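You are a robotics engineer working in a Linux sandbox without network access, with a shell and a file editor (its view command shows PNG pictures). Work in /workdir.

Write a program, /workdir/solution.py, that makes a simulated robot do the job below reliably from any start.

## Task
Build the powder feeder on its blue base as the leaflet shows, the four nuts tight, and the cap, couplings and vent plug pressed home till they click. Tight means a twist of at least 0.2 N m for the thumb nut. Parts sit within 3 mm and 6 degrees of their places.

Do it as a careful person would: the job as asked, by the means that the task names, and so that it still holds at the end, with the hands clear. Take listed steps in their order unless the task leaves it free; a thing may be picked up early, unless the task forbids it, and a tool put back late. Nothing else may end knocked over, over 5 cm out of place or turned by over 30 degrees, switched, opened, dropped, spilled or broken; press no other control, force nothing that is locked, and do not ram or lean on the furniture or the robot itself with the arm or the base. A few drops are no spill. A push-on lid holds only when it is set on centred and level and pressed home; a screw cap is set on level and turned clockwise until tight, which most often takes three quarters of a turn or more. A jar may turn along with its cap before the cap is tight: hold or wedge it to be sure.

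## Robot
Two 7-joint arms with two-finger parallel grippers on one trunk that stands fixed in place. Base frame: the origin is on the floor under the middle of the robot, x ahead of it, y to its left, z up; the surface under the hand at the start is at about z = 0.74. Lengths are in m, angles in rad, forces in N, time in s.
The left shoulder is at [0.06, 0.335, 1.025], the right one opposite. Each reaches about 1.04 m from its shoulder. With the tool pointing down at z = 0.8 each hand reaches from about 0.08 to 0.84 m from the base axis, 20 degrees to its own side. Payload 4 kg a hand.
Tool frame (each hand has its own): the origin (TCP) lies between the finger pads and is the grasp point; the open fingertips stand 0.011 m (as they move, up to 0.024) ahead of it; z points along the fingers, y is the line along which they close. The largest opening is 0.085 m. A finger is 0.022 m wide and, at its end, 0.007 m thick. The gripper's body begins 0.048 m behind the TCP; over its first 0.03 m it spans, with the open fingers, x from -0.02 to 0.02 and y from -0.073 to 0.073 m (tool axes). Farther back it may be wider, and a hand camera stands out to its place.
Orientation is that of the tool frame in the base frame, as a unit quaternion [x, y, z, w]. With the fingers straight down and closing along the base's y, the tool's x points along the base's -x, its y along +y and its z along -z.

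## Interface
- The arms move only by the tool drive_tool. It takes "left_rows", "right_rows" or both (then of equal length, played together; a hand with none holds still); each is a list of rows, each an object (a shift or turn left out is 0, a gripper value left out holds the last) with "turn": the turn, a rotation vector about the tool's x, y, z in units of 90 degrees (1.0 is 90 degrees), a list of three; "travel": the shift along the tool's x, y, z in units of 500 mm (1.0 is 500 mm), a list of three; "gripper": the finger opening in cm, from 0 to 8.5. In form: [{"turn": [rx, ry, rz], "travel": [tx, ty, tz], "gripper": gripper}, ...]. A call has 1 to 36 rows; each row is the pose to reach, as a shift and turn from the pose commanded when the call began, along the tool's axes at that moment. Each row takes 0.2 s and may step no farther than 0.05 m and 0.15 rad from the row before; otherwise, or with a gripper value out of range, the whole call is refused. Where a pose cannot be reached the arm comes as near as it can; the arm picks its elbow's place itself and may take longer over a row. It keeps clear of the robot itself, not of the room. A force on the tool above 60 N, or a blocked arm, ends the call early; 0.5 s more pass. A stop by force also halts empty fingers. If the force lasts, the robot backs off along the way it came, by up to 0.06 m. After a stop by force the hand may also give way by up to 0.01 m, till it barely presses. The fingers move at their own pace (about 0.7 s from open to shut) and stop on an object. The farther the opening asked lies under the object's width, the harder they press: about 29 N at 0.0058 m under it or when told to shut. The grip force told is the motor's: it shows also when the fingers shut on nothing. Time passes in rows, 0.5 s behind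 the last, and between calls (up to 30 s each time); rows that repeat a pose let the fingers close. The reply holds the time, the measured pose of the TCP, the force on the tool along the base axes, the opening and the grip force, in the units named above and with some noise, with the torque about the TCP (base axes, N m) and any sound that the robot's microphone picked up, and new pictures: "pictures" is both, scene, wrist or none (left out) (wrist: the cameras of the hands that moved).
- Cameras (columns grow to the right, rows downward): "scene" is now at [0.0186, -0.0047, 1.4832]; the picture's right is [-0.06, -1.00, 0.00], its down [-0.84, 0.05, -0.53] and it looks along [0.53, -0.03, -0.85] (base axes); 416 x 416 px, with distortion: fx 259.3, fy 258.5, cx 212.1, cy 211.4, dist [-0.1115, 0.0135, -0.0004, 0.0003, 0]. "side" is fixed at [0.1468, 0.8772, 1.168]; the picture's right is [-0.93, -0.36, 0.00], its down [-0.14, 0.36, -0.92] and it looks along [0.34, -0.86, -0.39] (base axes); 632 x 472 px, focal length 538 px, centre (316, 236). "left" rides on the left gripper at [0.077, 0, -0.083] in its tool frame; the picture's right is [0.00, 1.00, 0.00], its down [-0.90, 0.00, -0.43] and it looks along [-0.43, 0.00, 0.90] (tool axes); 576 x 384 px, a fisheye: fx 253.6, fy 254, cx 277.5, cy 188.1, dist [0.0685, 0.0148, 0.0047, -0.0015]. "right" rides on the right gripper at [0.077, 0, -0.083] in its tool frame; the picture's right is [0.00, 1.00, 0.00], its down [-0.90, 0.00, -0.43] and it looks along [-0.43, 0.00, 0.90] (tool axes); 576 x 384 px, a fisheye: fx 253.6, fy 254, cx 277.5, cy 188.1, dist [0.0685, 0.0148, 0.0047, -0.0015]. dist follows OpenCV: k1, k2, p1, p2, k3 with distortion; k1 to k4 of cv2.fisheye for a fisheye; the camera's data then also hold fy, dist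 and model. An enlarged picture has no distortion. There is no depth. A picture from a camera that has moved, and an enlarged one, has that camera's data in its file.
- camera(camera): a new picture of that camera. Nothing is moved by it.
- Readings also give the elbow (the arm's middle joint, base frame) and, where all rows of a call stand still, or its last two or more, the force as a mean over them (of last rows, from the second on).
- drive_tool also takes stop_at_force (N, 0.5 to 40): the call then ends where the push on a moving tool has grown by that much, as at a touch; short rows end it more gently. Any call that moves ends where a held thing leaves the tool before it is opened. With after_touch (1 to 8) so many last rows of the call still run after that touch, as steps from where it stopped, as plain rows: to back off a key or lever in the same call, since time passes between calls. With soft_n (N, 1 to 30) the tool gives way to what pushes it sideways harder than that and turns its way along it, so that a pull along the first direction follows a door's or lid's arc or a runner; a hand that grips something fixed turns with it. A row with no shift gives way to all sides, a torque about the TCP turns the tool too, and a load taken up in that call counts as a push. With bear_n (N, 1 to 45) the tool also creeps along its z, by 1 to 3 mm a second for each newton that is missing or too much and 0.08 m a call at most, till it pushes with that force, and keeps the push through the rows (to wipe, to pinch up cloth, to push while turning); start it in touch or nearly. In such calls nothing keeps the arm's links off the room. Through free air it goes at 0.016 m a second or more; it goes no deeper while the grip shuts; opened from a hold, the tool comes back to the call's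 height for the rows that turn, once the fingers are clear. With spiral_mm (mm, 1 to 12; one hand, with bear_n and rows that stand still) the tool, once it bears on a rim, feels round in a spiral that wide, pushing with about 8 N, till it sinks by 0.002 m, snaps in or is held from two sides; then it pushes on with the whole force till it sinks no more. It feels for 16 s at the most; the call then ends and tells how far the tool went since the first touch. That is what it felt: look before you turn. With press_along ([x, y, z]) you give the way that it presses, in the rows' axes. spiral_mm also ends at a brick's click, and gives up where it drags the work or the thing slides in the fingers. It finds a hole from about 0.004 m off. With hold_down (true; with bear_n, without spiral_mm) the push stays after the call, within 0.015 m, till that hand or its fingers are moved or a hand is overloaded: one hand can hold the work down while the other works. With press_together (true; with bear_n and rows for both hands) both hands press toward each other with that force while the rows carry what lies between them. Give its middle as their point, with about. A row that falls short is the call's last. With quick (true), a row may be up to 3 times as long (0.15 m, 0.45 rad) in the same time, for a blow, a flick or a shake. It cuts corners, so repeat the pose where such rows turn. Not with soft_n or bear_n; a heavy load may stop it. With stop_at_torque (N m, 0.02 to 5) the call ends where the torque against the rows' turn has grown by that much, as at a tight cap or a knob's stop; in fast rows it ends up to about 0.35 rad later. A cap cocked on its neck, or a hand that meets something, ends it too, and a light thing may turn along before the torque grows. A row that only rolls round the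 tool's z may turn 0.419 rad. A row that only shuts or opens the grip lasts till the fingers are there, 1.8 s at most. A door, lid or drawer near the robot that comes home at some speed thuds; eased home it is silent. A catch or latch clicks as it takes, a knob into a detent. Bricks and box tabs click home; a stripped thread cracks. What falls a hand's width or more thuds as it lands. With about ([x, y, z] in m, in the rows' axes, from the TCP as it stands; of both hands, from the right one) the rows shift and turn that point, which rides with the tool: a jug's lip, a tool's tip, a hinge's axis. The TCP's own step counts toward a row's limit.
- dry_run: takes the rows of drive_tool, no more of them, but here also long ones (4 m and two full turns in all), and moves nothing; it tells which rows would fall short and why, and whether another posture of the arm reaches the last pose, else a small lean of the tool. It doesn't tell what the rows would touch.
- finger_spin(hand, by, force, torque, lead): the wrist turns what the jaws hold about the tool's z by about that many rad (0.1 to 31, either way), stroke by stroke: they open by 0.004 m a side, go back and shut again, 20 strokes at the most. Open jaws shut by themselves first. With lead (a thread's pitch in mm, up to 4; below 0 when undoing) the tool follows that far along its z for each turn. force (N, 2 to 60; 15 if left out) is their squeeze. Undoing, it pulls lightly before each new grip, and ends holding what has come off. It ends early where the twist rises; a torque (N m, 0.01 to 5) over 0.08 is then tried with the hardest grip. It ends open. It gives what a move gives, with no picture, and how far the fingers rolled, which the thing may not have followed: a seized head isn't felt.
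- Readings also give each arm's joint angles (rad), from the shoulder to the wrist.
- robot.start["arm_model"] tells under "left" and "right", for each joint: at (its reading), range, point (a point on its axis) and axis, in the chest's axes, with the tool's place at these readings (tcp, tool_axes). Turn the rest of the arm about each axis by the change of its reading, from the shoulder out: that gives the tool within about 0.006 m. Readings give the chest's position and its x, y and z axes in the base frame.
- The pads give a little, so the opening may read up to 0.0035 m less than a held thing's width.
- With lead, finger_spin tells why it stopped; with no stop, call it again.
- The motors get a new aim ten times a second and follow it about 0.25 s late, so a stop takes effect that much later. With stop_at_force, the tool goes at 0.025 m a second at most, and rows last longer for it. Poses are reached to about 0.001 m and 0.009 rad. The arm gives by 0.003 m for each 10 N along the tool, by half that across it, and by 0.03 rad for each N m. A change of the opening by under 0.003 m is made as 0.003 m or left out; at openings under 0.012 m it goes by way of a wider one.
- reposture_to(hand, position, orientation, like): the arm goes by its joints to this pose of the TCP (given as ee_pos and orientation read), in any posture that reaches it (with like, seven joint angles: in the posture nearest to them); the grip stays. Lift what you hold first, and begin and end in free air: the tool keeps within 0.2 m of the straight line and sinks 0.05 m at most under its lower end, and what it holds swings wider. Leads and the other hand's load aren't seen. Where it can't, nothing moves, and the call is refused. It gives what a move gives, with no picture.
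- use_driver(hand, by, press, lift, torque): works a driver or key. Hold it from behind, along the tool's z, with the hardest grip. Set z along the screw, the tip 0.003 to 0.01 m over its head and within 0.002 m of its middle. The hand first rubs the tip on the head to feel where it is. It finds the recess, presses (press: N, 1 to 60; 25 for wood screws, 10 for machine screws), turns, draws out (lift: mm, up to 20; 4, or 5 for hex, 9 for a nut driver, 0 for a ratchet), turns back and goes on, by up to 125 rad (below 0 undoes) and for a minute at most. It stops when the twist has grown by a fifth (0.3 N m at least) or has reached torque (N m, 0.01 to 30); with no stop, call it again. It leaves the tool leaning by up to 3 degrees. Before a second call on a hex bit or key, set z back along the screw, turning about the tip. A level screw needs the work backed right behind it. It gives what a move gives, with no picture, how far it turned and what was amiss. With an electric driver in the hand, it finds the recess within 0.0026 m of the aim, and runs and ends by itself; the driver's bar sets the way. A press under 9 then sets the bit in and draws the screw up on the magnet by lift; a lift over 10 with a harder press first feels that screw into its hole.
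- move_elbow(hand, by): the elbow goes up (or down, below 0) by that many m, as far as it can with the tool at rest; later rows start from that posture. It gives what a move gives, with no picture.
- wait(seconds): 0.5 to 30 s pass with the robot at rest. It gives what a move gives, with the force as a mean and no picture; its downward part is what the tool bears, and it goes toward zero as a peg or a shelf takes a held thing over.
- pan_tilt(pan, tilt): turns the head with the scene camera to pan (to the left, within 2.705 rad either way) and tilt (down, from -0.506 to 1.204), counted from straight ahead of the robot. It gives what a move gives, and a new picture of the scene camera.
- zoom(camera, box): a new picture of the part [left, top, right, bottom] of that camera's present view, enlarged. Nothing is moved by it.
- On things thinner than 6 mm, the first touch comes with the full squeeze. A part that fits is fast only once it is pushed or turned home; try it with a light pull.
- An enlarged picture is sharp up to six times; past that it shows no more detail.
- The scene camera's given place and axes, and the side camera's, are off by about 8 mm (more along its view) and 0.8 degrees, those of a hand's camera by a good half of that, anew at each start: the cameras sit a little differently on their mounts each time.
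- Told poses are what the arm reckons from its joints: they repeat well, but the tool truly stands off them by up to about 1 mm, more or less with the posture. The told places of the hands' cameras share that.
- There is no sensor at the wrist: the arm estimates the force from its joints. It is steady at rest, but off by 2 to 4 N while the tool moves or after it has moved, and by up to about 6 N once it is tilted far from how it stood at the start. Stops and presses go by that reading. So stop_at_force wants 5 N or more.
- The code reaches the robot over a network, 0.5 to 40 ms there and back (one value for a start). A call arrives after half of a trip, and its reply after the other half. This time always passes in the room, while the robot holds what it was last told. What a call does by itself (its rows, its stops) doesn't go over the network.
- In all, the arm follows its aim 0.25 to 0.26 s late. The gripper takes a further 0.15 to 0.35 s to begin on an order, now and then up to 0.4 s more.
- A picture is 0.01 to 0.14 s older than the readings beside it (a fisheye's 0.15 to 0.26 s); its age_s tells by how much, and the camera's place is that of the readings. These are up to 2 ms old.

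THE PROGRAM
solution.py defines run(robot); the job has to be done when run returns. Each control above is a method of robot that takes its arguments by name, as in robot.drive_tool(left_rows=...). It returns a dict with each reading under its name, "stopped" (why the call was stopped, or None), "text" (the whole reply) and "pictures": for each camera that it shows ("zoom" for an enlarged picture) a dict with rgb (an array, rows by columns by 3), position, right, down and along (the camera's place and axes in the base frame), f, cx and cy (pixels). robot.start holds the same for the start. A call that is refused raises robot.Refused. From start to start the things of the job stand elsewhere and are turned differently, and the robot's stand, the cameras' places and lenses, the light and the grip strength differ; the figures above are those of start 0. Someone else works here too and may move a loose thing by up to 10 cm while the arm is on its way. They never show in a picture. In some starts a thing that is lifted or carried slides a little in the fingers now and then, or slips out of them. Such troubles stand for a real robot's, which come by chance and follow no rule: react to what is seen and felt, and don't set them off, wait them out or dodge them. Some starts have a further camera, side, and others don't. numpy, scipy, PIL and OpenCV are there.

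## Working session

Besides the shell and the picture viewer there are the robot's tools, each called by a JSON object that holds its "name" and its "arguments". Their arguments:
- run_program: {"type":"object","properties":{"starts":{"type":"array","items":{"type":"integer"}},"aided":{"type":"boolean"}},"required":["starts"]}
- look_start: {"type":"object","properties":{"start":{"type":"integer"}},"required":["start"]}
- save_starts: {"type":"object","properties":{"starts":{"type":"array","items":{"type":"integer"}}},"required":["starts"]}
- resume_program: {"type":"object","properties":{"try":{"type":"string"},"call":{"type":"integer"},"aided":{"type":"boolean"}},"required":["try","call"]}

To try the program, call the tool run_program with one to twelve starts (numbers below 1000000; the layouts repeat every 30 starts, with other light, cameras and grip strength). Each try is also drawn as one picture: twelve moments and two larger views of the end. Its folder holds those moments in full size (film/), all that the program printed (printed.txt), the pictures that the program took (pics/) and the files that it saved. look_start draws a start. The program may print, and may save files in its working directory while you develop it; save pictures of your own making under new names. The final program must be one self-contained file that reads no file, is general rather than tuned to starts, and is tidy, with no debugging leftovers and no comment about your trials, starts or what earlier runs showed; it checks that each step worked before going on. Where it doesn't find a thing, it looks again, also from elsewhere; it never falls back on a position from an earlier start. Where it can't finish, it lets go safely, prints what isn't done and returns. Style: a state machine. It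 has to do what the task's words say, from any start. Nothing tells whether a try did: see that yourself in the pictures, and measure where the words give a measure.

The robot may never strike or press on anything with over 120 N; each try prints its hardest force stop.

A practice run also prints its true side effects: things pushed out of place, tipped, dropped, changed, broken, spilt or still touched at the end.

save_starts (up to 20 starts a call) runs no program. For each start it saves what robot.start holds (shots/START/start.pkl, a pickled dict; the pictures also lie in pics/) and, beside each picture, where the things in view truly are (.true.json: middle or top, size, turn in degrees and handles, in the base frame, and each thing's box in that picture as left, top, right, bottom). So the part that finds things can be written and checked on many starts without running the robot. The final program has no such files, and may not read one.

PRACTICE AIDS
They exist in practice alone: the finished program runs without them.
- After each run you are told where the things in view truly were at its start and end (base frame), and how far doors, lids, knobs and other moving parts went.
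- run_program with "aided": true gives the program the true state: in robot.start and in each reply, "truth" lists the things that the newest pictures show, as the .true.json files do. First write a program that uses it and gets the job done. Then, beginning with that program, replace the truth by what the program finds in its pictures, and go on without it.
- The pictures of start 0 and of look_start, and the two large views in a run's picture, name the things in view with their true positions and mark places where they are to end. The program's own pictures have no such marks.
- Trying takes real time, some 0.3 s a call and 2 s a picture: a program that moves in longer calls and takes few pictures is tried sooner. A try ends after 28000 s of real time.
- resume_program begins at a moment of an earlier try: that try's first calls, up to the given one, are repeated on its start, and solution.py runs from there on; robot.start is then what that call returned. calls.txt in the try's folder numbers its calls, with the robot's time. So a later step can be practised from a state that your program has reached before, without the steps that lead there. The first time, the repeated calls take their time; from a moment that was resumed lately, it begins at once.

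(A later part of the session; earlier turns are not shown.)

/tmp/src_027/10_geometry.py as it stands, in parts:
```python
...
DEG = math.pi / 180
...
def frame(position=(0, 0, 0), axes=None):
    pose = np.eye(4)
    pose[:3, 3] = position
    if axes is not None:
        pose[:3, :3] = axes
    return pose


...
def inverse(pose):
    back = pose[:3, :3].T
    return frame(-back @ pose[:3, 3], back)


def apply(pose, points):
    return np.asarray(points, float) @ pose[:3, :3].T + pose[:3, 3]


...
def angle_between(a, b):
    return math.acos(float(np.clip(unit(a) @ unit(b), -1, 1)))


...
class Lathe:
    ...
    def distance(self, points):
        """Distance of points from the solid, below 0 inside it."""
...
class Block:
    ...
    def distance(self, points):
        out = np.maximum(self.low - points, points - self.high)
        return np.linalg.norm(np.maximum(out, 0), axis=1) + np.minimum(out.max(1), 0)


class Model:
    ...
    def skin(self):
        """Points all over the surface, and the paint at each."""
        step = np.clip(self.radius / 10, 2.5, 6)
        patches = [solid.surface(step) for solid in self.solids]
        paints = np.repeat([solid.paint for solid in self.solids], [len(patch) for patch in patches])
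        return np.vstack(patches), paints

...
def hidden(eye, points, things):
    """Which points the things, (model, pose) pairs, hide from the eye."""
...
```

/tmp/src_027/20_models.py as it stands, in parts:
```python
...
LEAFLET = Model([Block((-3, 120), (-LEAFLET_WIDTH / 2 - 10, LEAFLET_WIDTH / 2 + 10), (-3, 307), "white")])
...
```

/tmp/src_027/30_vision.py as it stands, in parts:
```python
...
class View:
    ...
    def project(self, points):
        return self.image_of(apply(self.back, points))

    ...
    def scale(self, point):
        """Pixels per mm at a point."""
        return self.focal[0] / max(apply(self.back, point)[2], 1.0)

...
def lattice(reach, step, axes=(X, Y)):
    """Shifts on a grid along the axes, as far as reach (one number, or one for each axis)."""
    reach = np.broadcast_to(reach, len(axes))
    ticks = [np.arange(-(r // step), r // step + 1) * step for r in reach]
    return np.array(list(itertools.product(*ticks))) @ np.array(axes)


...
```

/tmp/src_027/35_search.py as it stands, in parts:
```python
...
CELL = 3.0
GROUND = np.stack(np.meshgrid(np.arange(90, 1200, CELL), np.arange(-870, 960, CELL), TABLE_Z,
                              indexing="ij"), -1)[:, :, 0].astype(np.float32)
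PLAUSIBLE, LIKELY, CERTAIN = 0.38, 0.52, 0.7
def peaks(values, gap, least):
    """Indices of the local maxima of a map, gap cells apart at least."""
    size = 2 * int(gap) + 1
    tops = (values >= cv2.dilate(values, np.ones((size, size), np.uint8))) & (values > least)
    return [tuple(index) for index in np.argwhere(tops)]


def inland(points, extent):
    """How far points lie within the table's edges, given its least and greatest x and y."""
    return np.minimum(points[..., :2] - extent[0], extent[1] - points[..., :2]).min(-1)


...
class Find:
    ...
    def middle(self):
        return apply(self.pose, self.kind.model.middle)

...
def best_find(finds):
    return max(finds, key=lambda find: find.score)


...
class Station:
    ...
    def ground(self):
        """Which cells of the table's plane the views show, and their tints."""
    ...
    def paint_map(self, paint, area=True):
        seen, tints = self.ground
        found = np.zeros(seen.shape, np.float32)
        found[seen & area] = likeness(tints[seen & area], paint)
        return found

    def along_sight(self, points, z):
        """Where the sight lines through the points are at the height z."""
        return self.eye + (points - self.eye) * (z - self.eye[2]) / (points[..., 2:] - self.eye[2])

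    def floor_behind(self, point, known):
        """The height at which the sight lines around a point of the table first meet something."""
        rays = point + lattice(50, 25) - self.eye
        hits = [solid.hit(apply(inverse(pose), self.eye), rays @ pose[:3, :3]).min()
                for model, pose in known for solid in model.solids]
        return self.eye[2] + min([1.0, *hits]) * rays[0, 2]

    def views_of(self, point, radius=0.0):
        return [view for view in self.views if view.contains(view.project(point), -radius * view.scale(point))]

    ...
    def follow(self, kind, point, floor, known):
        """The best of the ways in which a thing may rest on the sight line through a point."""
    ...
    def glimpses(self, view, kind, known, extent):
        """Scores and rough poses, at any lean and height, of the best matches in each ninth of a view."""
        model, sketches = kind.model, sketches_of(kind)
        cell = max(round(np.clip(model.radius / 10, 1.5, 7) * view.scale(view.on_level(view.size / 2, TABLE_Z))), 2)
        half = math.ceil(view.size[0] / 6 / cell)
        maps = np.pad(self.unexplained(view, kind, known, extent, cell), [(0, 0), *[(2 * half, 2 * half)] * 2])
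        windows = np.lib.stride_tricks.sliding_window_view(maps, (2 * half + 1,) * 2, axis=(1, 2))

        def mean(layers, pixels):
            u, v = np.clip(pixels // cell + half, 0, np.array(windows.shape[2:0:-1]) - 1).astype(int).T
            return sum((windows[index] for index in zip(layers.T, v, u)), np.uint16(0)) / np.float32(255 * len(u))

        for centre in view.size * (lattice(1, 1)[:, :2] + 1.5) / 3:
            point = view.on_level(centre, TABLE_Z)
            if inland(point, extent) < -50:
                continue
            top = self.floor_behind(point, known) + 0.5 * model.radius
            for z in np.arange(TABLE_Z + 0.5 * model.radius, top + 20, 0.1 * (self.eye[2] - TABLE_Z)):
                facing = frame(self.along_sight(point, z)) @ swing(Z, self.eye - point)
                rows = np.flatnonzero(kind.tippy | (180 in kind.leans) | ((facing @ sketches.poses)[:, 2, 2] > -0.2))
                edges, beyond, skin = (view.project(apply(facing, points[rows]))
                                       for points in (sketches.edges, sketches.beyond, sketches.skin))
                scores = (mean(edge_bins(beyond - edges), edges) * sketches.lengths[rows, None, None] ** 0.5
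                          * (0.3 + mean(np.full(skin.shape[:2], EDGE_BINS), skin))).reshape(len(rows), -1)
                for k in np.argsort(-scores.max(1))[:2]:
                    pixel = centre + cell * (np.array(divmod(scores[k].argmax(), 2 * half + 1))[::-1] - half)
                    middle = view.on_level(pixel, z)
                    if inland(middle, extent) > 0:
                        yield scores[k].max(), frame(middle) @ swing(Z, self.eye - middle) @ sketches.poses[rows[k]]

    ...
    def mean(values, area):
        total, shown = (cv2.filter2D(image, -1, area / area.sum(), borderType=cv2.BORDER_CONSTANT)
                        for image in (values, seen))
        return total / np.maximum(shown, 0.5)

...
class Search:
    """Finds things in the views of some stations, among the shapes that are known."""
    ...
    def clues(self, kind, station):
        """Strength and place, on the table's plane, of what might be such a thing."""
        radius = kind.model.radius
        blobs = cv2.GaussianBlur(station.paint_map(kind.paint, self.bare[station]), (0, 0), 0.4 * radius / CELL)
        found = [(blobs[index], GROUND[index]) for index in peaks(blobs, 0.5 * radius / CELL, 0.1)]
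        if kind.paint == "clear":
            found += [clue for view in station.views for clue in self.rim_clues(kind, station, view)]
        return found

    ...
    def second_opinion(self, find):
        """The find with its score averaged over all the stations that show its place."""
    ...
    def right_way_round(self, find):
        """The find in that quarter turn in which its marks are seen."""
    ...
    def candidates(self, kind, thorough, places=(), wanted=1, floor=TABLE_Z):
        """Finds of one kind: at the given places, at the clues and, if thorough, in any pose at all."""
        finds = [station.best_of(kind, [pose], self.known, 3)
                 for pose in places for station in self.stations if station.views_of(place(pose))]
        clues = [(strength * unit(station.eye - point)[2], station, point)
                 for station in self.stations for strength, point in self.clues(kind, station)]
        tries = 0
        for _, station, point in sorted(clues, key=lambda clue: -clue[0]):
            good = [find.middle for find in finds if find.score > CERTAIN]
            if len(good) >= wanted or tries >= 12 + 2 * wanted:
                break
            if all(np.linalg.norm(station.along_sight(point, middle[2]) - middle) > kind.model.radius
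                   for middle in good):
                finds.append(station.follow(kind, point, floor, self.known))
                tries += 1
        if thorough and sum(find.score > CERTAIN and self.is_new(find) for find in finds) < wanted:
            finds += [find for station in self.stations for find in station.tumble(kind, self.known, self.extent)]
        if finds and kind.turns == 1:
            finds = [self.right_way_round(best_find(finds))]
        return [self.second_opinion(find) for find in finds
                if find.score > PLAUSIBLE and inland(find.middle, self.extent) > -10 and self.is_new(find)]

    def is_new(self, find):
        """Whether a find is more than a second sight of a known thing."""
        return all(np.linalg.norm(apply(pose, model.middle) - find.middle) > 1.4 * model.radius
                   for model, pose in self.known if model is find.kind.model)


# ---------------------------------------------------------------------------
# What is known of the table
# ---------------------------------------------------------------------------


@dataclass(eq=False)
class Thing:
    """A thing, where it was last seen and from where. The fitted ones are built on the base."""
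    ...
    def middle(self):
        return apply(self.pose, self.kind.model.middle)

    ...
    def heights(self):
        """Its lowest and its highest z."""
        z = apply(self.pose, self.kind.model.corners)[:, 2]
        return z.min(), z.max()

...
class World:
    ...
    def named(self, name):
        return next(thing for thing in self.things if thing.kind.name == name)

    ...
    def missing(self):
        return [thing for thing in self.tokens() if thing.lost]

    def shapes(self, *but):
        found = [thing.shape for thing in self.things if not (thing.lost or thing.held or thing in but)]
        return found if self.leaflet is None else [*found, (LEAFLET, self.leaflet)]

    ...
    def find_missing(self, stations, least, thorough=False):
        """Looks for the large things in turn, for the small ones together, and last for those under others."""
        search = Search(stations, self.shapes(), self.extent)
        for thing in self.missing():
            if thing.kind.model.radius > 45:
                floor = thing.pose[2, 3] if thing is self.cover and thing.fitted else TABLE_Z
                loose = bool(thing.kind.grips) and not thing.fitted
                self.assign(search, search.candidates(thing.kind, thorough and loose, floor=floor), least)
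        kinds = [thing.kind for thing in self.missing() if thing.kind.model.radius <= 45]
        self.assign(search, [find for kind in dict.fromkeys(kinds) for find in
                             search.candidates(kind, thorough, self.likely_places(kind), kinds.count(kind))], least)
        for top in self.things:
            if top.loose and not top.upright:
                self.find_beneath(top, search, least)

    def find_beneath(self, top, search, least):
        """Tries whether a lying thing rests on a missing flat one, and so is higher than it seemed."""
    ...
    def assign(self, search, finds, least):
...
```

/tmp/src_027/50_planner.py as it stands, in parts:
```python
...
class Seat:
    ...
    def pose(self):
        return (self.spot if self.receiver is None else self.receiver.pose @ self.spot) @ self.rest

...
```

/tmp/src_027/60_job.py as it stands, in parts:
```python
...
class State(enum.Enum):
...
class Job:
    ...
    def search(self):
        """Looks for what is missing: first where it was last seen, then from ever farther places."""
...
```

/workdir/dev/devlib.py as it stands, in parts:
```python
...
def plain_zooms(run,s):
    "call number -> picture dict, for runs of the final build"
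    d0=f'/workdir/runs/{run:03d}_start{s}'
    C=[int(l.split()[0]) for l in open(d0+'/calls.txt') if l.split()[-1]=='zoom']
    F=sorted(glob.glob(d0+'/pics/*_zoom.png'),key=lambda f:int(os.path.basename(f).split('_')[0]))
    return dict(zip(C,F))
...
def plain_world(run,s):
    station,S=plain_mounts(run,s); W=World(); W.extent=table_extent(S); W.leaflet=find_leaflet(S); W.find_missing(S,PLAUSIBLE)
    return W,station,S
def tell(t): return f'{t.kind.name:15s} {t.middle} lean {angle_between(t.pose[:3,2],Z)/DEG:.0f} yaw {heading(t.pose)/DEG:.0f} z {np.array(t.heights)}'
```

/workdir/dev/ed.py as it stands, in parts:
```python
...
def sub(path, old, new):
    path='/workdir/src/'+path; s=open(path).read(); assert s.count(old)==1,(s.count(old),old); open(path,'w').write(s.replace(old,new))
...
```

```bash
cd /workdir && sed -n 200,340p src/30_vision.py; grep -n "class Lathe" -A 150 src/10_geometry.py
```

```text
        return np.where(weight > 0, where[rows, best], 0), weight

    def matches(self):
        """How well each point lies on an edge of the picture, from 0 to 1."""
        if len(self) < 8:
            return np.zeros(len(self))
        reach = max(1.2, 0.25 * self.scale)
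        offsets, weights = self.offsets(2 * reach)
        return np.minimum(2 * weights, 1) * np.exp(-0.5 * (offsets / reach) ** 2)

    def runs_along(self, other):
        """Which points lie on edges of another outline."""
        if not len(self) or not len(other):
            return np.zeros(len(self), bool)
        gaps, nearest = KDTree(other.uv).query(self.uv, k=[1, 2, 3])
        nearest = np.minimum(nearest, len(other) - 1)
        normals = other.normals[nearest]
        return np.any((gaps < 5 + 1.5 * self.scale) & (np.abs(dot(normals, self.normals[:, None])) > 0.97)
                      & (np.abs(dot(normals, other.uv[nearest] - self.uv[:, None])) < 1.5 * self.scale), axis=1)

    def slopes(self, origin):
        """Pixels along the normals for a shift of the points and for a turn about the origin."""
        moved = np.stack([self.view.project(self.points + 0.01 * axis) - self.uv for axis in (X, Y, Z)], 1)
        by_shift = np.einsum("nij,nj->ni", moved, self.normals) / 0.01
        return np.hstack([by_shift, np.cross(self.points - origin, by_shift)])


def moved(pose, six):
    """A pose shifted and turned about its own origin, along the axes of the base frame."""
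    return frame(place(pose) + six[:3], turn(six[3:])[:3, :3] @ pose[:3, :3])


def scan(model, poses, views, grid, step, others=()):
    """Edge score of each pose (rows) moved by each shift of the grid (columns); longer outlines count more."""
    scores, counts = np.zeros((len(poses), len(grid))), np.zeros(len(poses))
    for k, pose in enumerate(poses):
        for view in views:
            outline = Outline(view, model, pose, others, spacing=max(4.0, view.scale(place(pose)) * step))
            if len(outline) < 8:
                continue
            maps = view.edge_maps(int(np.clip(round(0.6 * step * outline.scale), 1, 12)))
            thin = slice(None, None, len(outline) // 250 + 1)
            bins = edge_bins(outline.along[thin])
            points, shifts = apply(view.back, outline.points[thin]), grid @ view.back[:3, :3].T
            for first in range(0, len(grid), 500):
                pixels = view.image_of(points + shifts[first:first + 500, None])
                u, v = np.moveaxis(np.clip(pixels, 0, view.size - 1).astype(int), 2, 0)
                scores[k, first:first + 500] += maps[bins, v, u].mean(1) * len(outline) ** 0.5
            counts[k] += len(outline) ** 0.5
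    return scores / (255 * counts.max(initial=1))


def lattice(reach, step, axes=(X, Y)):
    """Shifts on a grid along the axes, as far as reach (one number, or one for each axis)."""
    reach = np.broadcast_to(reach, len(axes))
    ticks = [np.arange(-(r // step), r // step + 1) * step for r in reach]
    return np.array(list(itertools.product(*ticks))) @ np.array(axes)


def polish(model, pose, views, spread, others=(), reaches=(1.2, 0.7, 0.4, 0.3), axes=None):
    """Fits a pose to the edges of the views.

    spread holds how far the pose may be off along and about each of the axes, 0 where it is known.
    """
    basis = np.kron(np.eye(2), np.eye(3) if axes is None else axes) * np.asarray(spread, float)
    total = np.zeros(6)
    for reach in reaches:
        rows, offsets, weights = [], [], []
        for view in views:
            outline = Outline(view, model, pose, others)
            if len(outline):
                pixels = max(reach * outline.scale, 1.5)
                offset, weight = outline.offsets(pixels)
                rows.append(outline.slopes(place(pose)) @ basis / pixels)
                offsets.append(offset / pixels)
                weights.append(weight)
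        if not rows:
            break
        change = robust_step(np.vstack(rows), np.concatenate(offsets), np.concatenate(weights), total)
        total += change
        pose = moved(pose, basis @ change)
    return pose


def robust_step(rows, offsets, weights, total):
    """Least squares that shrugs off wrong matches; total + result is held toward zero."""
    change = np.zeros(rows.shape[1])
    for width in (0.6, 0.45, 0.3, 0.25):
        w = weights / (1 + ((offsets - rows @ change) / width) ** 2) ** 2
        normal = rows.T @ (rows * w[:, None]) + np.eye(len(change))
        change = np.linalg.solve(normal, rows.T @ (w * offsets) - total)
    return change


def support(model, pose, views, others=()):
    """The share of a thing's outlines that lies on edges of the pictures."""
    return mean_of([Outline(view, model, pose, others).matches() for view in views])


def evidence(model, pose, views, others=()):
    """The support, weighted so that of two poses the one that explains more edges wins."""
    matches = [Outline(view, model, pose, others).matches() for view in views]
    return mean_of(matches) * sum(map(len, matches)) ** 0.5


def mean_of(arrays):
    return sum(float(array.sum()) for array in arrays) / max(sum(len(array) for array in arrays), 1)


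def refit(model, pose, views, grid, spread, others=(), turns=((0, 0, 0),), axes=None, pivot=None):
    """Tries the shifts of a grid and the turns about a pivot on a pose, and polishes the best outcome."""
    pivot = frame(apply(pose, model.middle) if pivot is None else pivot)
    poses = [pivot @ turn(vector) @ inverse(pivot) @ pose for vector in turns]
    scores = scan(model, poses, views, grid, 0.7, others) - 0.002 * np.linalg.norm(grid, axis=1)
    best, nudge = np.unravel_index(scores.argmax(), scores.shape)
    return polish(model, frame(grid[nudge]) @ poses[best], views, spread, others, axes=axes)


def wood_tint(views):
    """The tint of the table top in one camera's pictures."""
    tints = np.vstack([view.tints[::4, ::4].reshape(-1, 4) for view in views])
    wooden = (np.abs(tints[:, 0] - 0.25) < 0.18) & (np.abs(tints[:, 1] + 0.42) < 0.22) & (tints[:, 3] == 0)
    return np.median(tints[wooden], axis=0)


def paint_match(model, pose, views, others=()):
    """The share of a thing's visible surface that has the right colour."""
    local, paints = model.skin
    points, matches = apply(pose, local), [np.zeros(1)]
    for view in views:
        seen = view.shows(points, [(model, pose), *others])
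        matches += [likeness(view.tint_at(points[seen & (paints == paint)]), paint, abs(pose[2, 2]) < 0.7)
                    for paint in sorted(set(paints[seen]))]
    return float(np.concatenate(matches).mean())
126:class Lathe:
127-    """A solid of revolution. Its (radius, height) profile runs upward on the outside."""
128-
129-    def __init__(self, profile, paint, at=(0, 0, 0), axes=None, clear=False):
130-        self.profile = np.array(profile, float)
131-        self.paint, self.clear = paint, clear
132-        self.pose = frame(at, axes)
133-        self.back = inverse(self.pose)
134-        self.faces = [(a, b) for a, b in zip(self.profile, np.roll(self.profile, -1, 0))
135-                      if a[0] > 0 or b[0] > 0]
136-
137-    def edges(self, eye, step):
138-        eye = apply(self.back, eye)
139-        found = [circle(Z * z, r, step) for r, z in self.profile if r > 0]
140-        for (r0, z0), (r1, z1) in self.faces:
141-            if z1 - z0 < 2:
142-                continue
143-            cos = (r0 + (r1 - r0) / (z1 - z0) * (eye[2] - z0)) / (math.hypot(*eye[:2]) + 1e-9)
144-            if abs(cos) < 0.97:
145-                for side in (-1, 1):
146-                    out = bearing(math.atan2(eye[1], eye[0]) + side * math.acos(cos))
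147-                    found.append(segment((r0 + 0.02) * out + z0 * Z, (r1 + 0.02) * out + z1 * Z, step))
148-        return [(apply(self.pose, p), t @ self.pose[:3, :3].T) for p, t in found]
149-
150-    def surface(self, step):
151-        rings = [circle(Z * z, r, step, fewest=3)[0] for a, b in self.faces
152-                 for r, z in np.linspace(a, b, math.ceil(np.linalg.norm(b - a) / step), endpoint=False)]
153-        return apply(self.pose, np.vstack(rings))
154-
155-    def hit(self, eye, rays):
156-        """How many ray lengths from the eye each ray first meets the solid."""
157-        eye, rays = apply(self.back, eye), rays @ self.back[:3, :3].T
158-        first = np.full(len(rays), np.inf)
159-        flat = rays[:, 0] ** 2 + rays[:, 1] ** 2
160-        mixed = rays[:, :2] @ eye[:2]
161-        off = eye[:2] @ eye[:2]
162-        with np.errstate(all="ignore"):
163-            for (r0, z0), (r1, z1) in self.faces:
164-                if z0 == z1:
165-                    t = (z0 - eye[2]) / rays[:, 2]
166-                    square = off + 2 * t * mixed + t * t * flat
167-                    inside = (square >= min(r0, r1) ** 2) & (square <= max(r0, r1) ** 2)
168-                    first = np.where(inside & (t > 0) & (t < first), t, first)
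169-                    continue
170-                slope = (r1 - r0) / (z1 - z0)
171-                r, growth = r0 + slope * (eye[2] - z0), slope * rays[:, 2]
172-                a, b = flat - growth ** 2, mixed - r * growth
173-                root = np.sqrt(b * b - a * (off - r * r))
174-                for t in ((-b - root) / a, (-b + root) / a):
175-                    z = eye[2] + t * rays[:, 2]
176-                    inside = (z >= min(z0, z1)) & (z <= max(z0, z1))
177-                    first = np.where(inside & (t > 0) & (t < first), t, first)
178-        return first
179-
180-    def distance(self, points):
181-        """Distance of points from the solid, below 0 inside it."""
182-        p = apply(self.back, points)
183-        q = np.stack([np.hypot(p[:, 0], p[:, 1]), p[:, 2]], 1)
184-        nearest = np.full(len(q), np.inf)
185-        inside = np.zeros(len(q), bool)
186-        for a, b in self.faces:
187-            t = np.clip((q - a) @ (b - a) / ((b - a) @ (b - a)), 0, 1)
188-            nearest = np.minimum(nearest, np.linalg.norm(q - a - t[:, None] * (b - a), axis=1))
189-            if a[1] != b[1]:
190-                r = a[0] + (q[:, 1] - a[1]) * (b[0] - a[0]) / (b[1] - a[1])
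191-                inside ^= ((a[1] > q[:, 1]) != (b[1] > q[:, 1])) & (q[:, 0] < r)
192-        return np.where(inside, -nearest, nearest)
193-
194-
195-class Block:
196-    """A box with x, y and z ranges; its edges are rounded by the given radius."""
197-
198-    clear = False
199-
200-    def __init__(self, x, y, z, paint, rounding=0.0):
201-        self.low, self.high = np.array([x, y, z], float).T
202-        self.paint, self.rounding = paint, rounding
203-
204-    def edges(self, eye, step):
205-        found = []
206-        for along in range(3):
207-            i, j = (along + 1) % 3, (along + 2) % 3
208-            for si, sj in itertools.product((-1, 1), repeat=2):
209-                a = self.low + self.rounding
210-                a[i] = (self.high if si > 0 else self.low)[i] - si * self.rounding
211-                a[j] = (self.high if sj > 0 else self.low)[j] - sj * self.rounding
212-                toward = np.array([si * (eye - a)[i], sj * (eye - a)[j]])
213-                if toward.max() <= 0:
214-                    continue
215-                normal = unit([1, 1] if toward.min() > 0 else np.abs(toward[::-1]))
216-                a[i] += si * normal[0] * self.rounding
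217-                a[j] += sj * normal[1] * self.rounding
218-                b = a.copy()
219-                b[along] = self.high[along] - self.rounding
220-                found.append(segment(a, b, step))
221-        return found
222-
223-    def surface(self, step):
224-        ticks = [np.linspace(a, b, math.ceil((b - a) / step) + 1) for a, b in zip(self.low, self.high)]
225-        points = np.stack(np.meshgrid(*ticks), -1).reshape(-1, 3)
226-        return points[self.distance(points) > -0.01]
227-
228-    def hit(self, eye, rays):
229-        with np.errstate(all="ignore"):
230-            a = (self.low + self.rounding - eye) / rays
231-            b = (self.high - self.rounding - eye) / rays
232-        enter, leave = np.minimum(a, b).max(1), np.maximum(a, b).min(1)
233-        return np.where((enter < leave) & (enter > 0), enter, np.inf)
234-
235-    def distance(self, points):
236-        out = np.maximum(self.low - points, points - self.high)
237-        return np.linalg.norm(np.maximum(out, 0), axis=1) + np.minimum(out.max(1), 0)
238-
239-
240-class Model:
241-    """A rigid thing: solids, and the circles (x, y, z, r) and rectangles on their tops."""
242-
243-    def __init__(self, solids, circles=(), slots=()):
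244-        self.solids, self.circles, self.slots = solids, circles, slots
245-        self.corners = np.vstack([p for s in solids for side in (-1, 1)
246-                                  for p, _ in s.edges(side * np.full(3, 1e4), 2.0)])
247-        self.low, self.high = self.corners.min(0), self.corners.max(0)
248-        self.middle = (self.low + self.high) / 2
249-        self.radius = np.linalg.norm(self.corners - self.middle, axis=1).max()
250-
251-    @functools.cached_property
252-    def skin(self):
253-        """Points all over the surface, and the paint at each."""
254-        step = np.clip(self.radius / 10, 2.5, 6)
255-        patches = [solid.surface(step) for solid in self.solids]
256-        paints = np.repeat([solid.paint for solid in self.solids], [len(patch) for patch in patches])
257-        return np.vstack(patches), paints
258-
259-    def edges(self, eye, step):
260-        """Points on the edges, their directions and the number of the edge of each."""
261-        found = [edge for solid in self.solids for edge in solid.edges(eye, step)]
262-        found += [circle(np.array(c[:3], float), c[3], step) for c in self.circles]
263-        for x, y, z, width, length in self.slots:
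264-            corners = np.array([x, y, z]) + np.array(
265-                [[-1, -1, 0], [1, -1, 0], [1, 1, 0], [-1, 1, 0]]) * [width / 2, length / 2, 0]
266-            found += [segment(a, b, step) for a, b in zip(corners, np.roll(corners, -1, 0))]
267-        numbers = np.concatenate([np.full(len(p), k) for k, (p, _) in enumerate(found)])
268-        return np.vstack([p for p, _ in found]), np.vstack([t for _, t in found]), numbers
269-
270-    def hit(self, eye, rays):
271-        first = np.full(len(rays), np.inf)
272-        for solid in self.solids:
273-            if not solid.clear:
274-                first = np.minimum(first, solid.hit(eye, rays))
275-        return first
276-
```

```bash
cd /workdir && cat > /tmp/t2.py <<'EOF'
exec(open('/workdir/dev/devlib.py').read())
cv2.setNumThreads(1)
W,station,S=plain_world(27,123)
for t in W.things:
    if t.pose is not None: print(tell(t))
    else: print(t.kind.name,'missing')
nut=min((t for t in W.things if t.kind.name=='nut'),key=lambda t:np.linalg.norm(t.middle[:2]-(394,-277)))
ims=[]
allS=list(S)+[station('right',range(c,c+4)) for c in (111,118,128,137,143,153,159) if all(k in plain_zooms(27,123) for k in range(c,c+4))]
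for st in allS:
    for v in st.views_of(nut.middle,10):
        u=v.project(nut.middle); r=int(40*v.scale(nut.middle))
        im=cv2.getRectSubPix(v.rgb,(2*r,2*r),tuple(map(float,u)))
        ims.append(cv2.resize(im,(300,300),interpolation=cv2.INTER_CUBIC)); print(st.eye)
while len(ims)%4: ims.append(ims[0]*0)
Image.fromarray(np.vstack([np.hstack(ims[i:i+4]) for i in range(0,len(ims),4)])).save('/tmp/m.png')
EOF
python /tmp/t2.py; grep -v zoom runs/027_start123/calls.txt | sed -n 55,100p
```

```text
rack            [ 656.37 -309.91  751.75] lean 0 yaw 0 z [740.  763.5]
base            [576.39 -69.38 793.06] lean 0 yaw -90 z [740.   846.13]
cover           [493.11 130.11 756.  ] lean 0 yaw -84 z [740. 772.]
disc            [453.77 299.27 749.5 ] lean 0 yaw 25 z [740. 759.]
chamber ring    [660.42 192.43 766.  ] lean 0 yaw 0 z [740. 792.]
lid             [ 553.22 -373.81  750.  ] lean 0 yaw -0 z [740. 760.]
sieve           [ 436.41 -382.25  750.  ] lean 0 yaw -0 z [740. 760.]
funnel          [421.1  -39.54 768.  ] lean 0 yaw -0 z [740. 796.]
glide ring      [687.26 388.95 745.  ] lean 0 yaw -0 z [740. 750.]
sight tube      [710.8   -2.97 768.  ] lean 0 yaw 0 z [740. 796.]
white shoe      [798.01 -93.52 767.21] lean 0 yaw 114 z [740.   794.42]
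black shoe      [ 583.32 -308.43  767.21] lean 0 yaw 140 z [740.   794.42]
stirrer         [ 505.97 -283.52  776.5 ] lean 0 yaw 0 z [740. 813.]
green coupling  [ 757.75 -327.8   747.97] lean 90 yaw -79 z [740.   755.94]
yellow coupling [ 575.51 -497.29  747.97] lean 90 yaw -94 z [740.   755.94]
nut             [ 525.93 -217.13  747.5 ] lean 0 yaw 0 z [740. 755.]
nut             [ 748.39 -111.67  747.5 ] lean 0 yaw -0 z [740. 755.]
nut             [ 514.68 -470.59  747.5 ] lean 0 yaw 0 z [740. 755.]
nut             [ 394.64 -276.85  747.5 ] lean 0 yaw -0 z [740. 755.]
cap             [ 381.6  -142.75  747.2 ] lean 0 yaw 0 z [740.  754.4]
vent plug missing
[ 427.72 -430.66 1145.65]
[ 427.72 -430.66 1145.65]
[ 427.73 -140.87 1146.35]
[ 427.73 -140.87 1146.35]
[ 350.24 -285.37 1145.06]
[ 350.24 -285.37 1145.06]
[ 620.72 -285.56 1146.26]
[ 620.72 -285.56 1146.26]
95 95.7 s wait
97 96.9 s drive_tool
98 97.9 s wait
100 99.4 s drive_tool
101 100.4 s wait
103 103.0 s drive_tool
104 104.0 s wait
109 136.0 s drive_tool
110 137.6 s drive_tool
111 138.6 s wait
116 142.8 s drive_tool
117 143.8 s wait
122 149.9 s drive_tool
123 154.1 s drive_tool
124 154.8 s drive_tool
125 159.9 s reposture_to
126 160.7 s drive_tool
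127 161.7 s wait
132 167.4 s drive_tool
133 168.1 s drive_tool
134 175.0 s reposture_to
135 175.7 s drive_tool
136 176.7 s wait
141 181.0 s drive_tool
142 182.0 s wait
147 185.1 s drive_tool
148 186.6 s drive_tool
149 187.3 s drive_tool
150 194.3 s reposture_to
151 195.0 s drive_tool
152 196.1 s wait
157 202.0 s drive_tool
158 203.0 s wait
163 218.9 s drive_tool
164 222.0 s drive_tool
165 223.1 s wait
167 224.8 s drive_tool
168 225.8 s wait
170 227.3 s drive_tool
171 228.6 s drive_tool
172 230.4 s drive_tool
173 231.4 s wait
175 232.6 s drive_tool
176 236.1 s drive_tool
177 237.0 s drive_tool
178 239.9 s reposture_to
```

View /tmp/m.png

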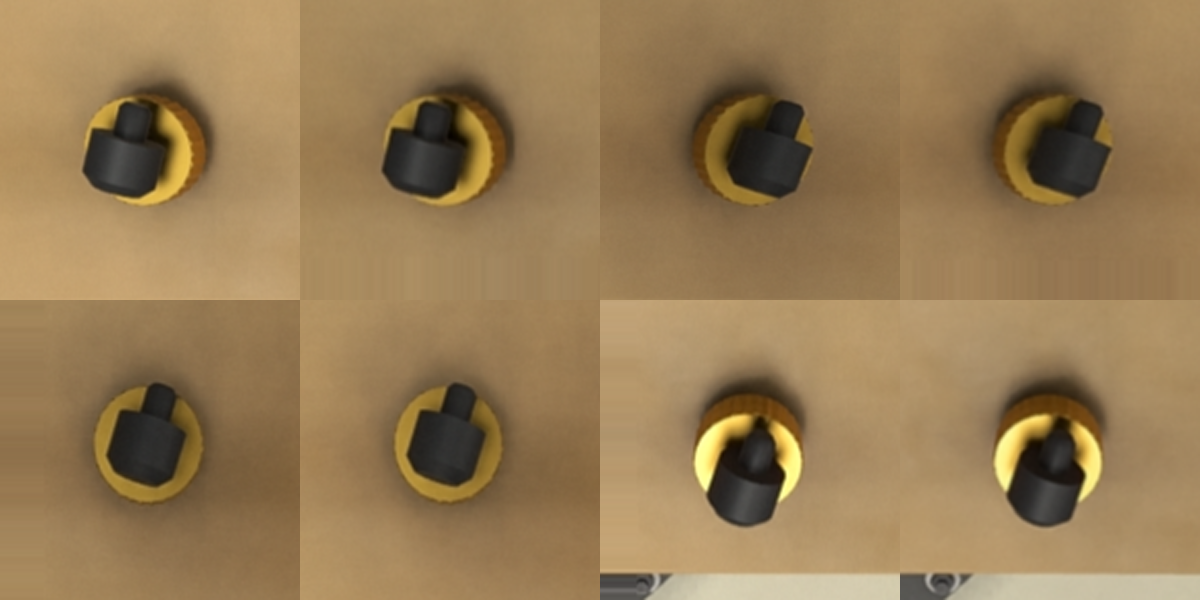

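```bash
cd /workdir && cat dev/ed.py
cat > /tmp/e1.py <<'EOF'
exec(open('/workdir/dev/ed.py').read())
f='35_search.py'
sub(f,'''    def floor_behind(self, point, known):
        """The height at which the sight lines around a point of the table first meet something."""
        rays = point + lattice(50, 25) - self.eye
''','''    def floor_behind(self, point, known, reach):
        """The height at which the sight lines around a point of the table first meet something."""
        rays = point + lattice(reach, reach / 2) - self.eye
''')
sub(f,'top = self.floor_behind(point, known) + 0.5','top = self.floor_behind(point, known, 50) + 0.5')
sub(f,'''    def along_sight(self, points, z):
''','''    def blobs(self, kind, area):
        """Strength and place of the patches of a kind's paint within an area of the table's plane."""
        radius = kind.model.radius
        blurred = cv2.GaussianBlur(self.paint_map(kind.paint, area), (0, 0), 0.4 * radius / CELL)
        return [(blurred[index], GROUND[index]) for index in peaks(blurred, 0.5 * radius / CELL, 0.1)]

    def along_sight(self, points, z):
''')
sub(f,'''        radius = kind.model.radius
        blobs = cv2.GaussianBlur(station.paint_map(kind.paint, self.bare[station]), (0, 0), 0.4 * radius / CELL)
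        found = [(blobs[index], GROUND[index]) for index in peaks(blobs, 0.5 * radius / CELL, 0.1)]
''','''        found = station.blobs(kind, self.bare[station])
''')
sub(f,'''            finds = [self.right_way_round(best_find(finds))]
        return [self.second_opinion(find) for find in finds
''','''            finds = [self.right_way_round(best_find(finds))]
        return self.sift(finds)

    def perched(self, kind):
        """Finds of one kind on top of known things of another paint."""
        alike = [(model, pose) for model, pose in self.known if model is LEAFLET or kind.paint in model.skin[1]]
        clues = []
        for station, bare in self.bare.items():
            covered = station.ground[0] & ~bare & (inland(GROUND, self.extent) > 0)
            covered[covered] = ~hidden(station.eye, GROUND[covered], alike)
            clues += [(strength, station, point) for strength, point in station.blobs(kind, covered)]
        return self.sift([station.follow(kind, point, station.floor_behind(point, self.known, 6), self.known)
                          for _, station, point in sorted(clues, key=lambda clue: -clue[0])[:4]])

    def sift(self, finds):
        return [self.second_opinion(find) for find in finds
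''')
sub(f,'''        """Looks for the large things in turn, for the small ones together, and last for those under others."""''',
'''        """Looks for the large things in turn, for the small ones together, and last for those on or under others."""''')
sub(f,'''        for top in self.things:
            if top.loose and not top.upright:
                self.find_beneath(top, search, least)
''','''        for kind in dict.fromkeys(thing.kind for thing in self.missing() if thing.kind.model.radius <= 45):
            self.assign(search, search.perched(kind), LIKELY)
        for top in self.things:
            if top.loose and not top.upright:
                self.rise_clear(top)
                self.find_beneath(top, search, least)

    def rise_clear(self, thing):
        """Shifts a lying thing up the line along which it was seen, till it is out of what it rests on."""
        others = self.shapes(thing)
        for _ in range(50):
            sole = (*thing.middle[:2], thing.heights[0] + 0.3) + lattice(5, 5)
            if max((np.mean(model.distance(apply(inverse(pose), sole)) < 0) for model, pose in others), default=0) < 0.4:
                return
            thing.pose = frame(0.5 * thing.sight) @ thing.pose
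''')
EOF
python /tmp/e1.py && cat > /tmp/t3.py <<'EOF'
exec(open('/workdir/dev/devlib.py').read())
cv2.setNumThreads(1)
orig=Search.perched
def perched(s,kind):
    t0=time.time(); r=orig(s,kind); print('  perched',kind.name,[(f.middle.round(1),round(f.score,2),round(angle_between(f.pose[:3,2],Z)/DEG)) for f in r],'%.1fs'%(time.time()-t0)); return r
Search.perched=perched
W,station,S=plain_world(27,123)
v=W.named('vent plug'); print(tell(v) if not v.lost else None)
for c in (112,118,128,137,143,153,159):
    v.lost=True; v.pose=None
    W.find_missing([station('right',range(c,c+4))],LIKELY,True)
    print(c,None if v.lost else tell(v))
EOF
python /tmp/t3.py
```

```text
import re
def sub(path, old, new):
    path='/workdir/src/'+path; s=open(path).read(); assert s.count(old)==1,(s.count(old),old); open(path,'w').write(s.replace(old,new))
def method(path,name,new,indent='    '):
    path='/workdir/src/'+path; s=open(path).read()
    m=list(re.finditer(rf'^{indent}def {name}\(.*?(?=^{indent}(def |@|# )|^\S|\Z)',s,re.S|re.M)); assert len(m)==1,(name,len(m)); m=m[0]
    tail=m[0][len(m[0].rstrip('\n')):]
    open(path,'w').write(s[:m.start()]+new.strip('\n')+tail+s[m.end():])
  perched vent plug [(array([ 678.3, -402.7,  772.4]), 0.39, 90), (array([ 396.6, -277.3,  763.9]), 0.62, 90)] 1.0s
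vent plug       [ 396.56 -277.26  763.94] lean 90 yaw 164 z [755.   772.89]
  perched vent plug [] 0.2s
112 None
118 vent plug       [ 396.05 -277.72  768.06] lean 90 yaw 165 z [759.12 777.01]
  perched vent plug [(array([423.5, -32.4, 782.2]), 0.39, 90)] 0.6s
128 None
  perched vent plug [] 0.9s
137 None
  perched vent plug [] 0.0s
143 None
  perched vent plug [] 0.5s
153 None
159 vent plug       [ 396.33 -276.98  763.94] lean 90 yaw 167 z [755.   772.89]
```

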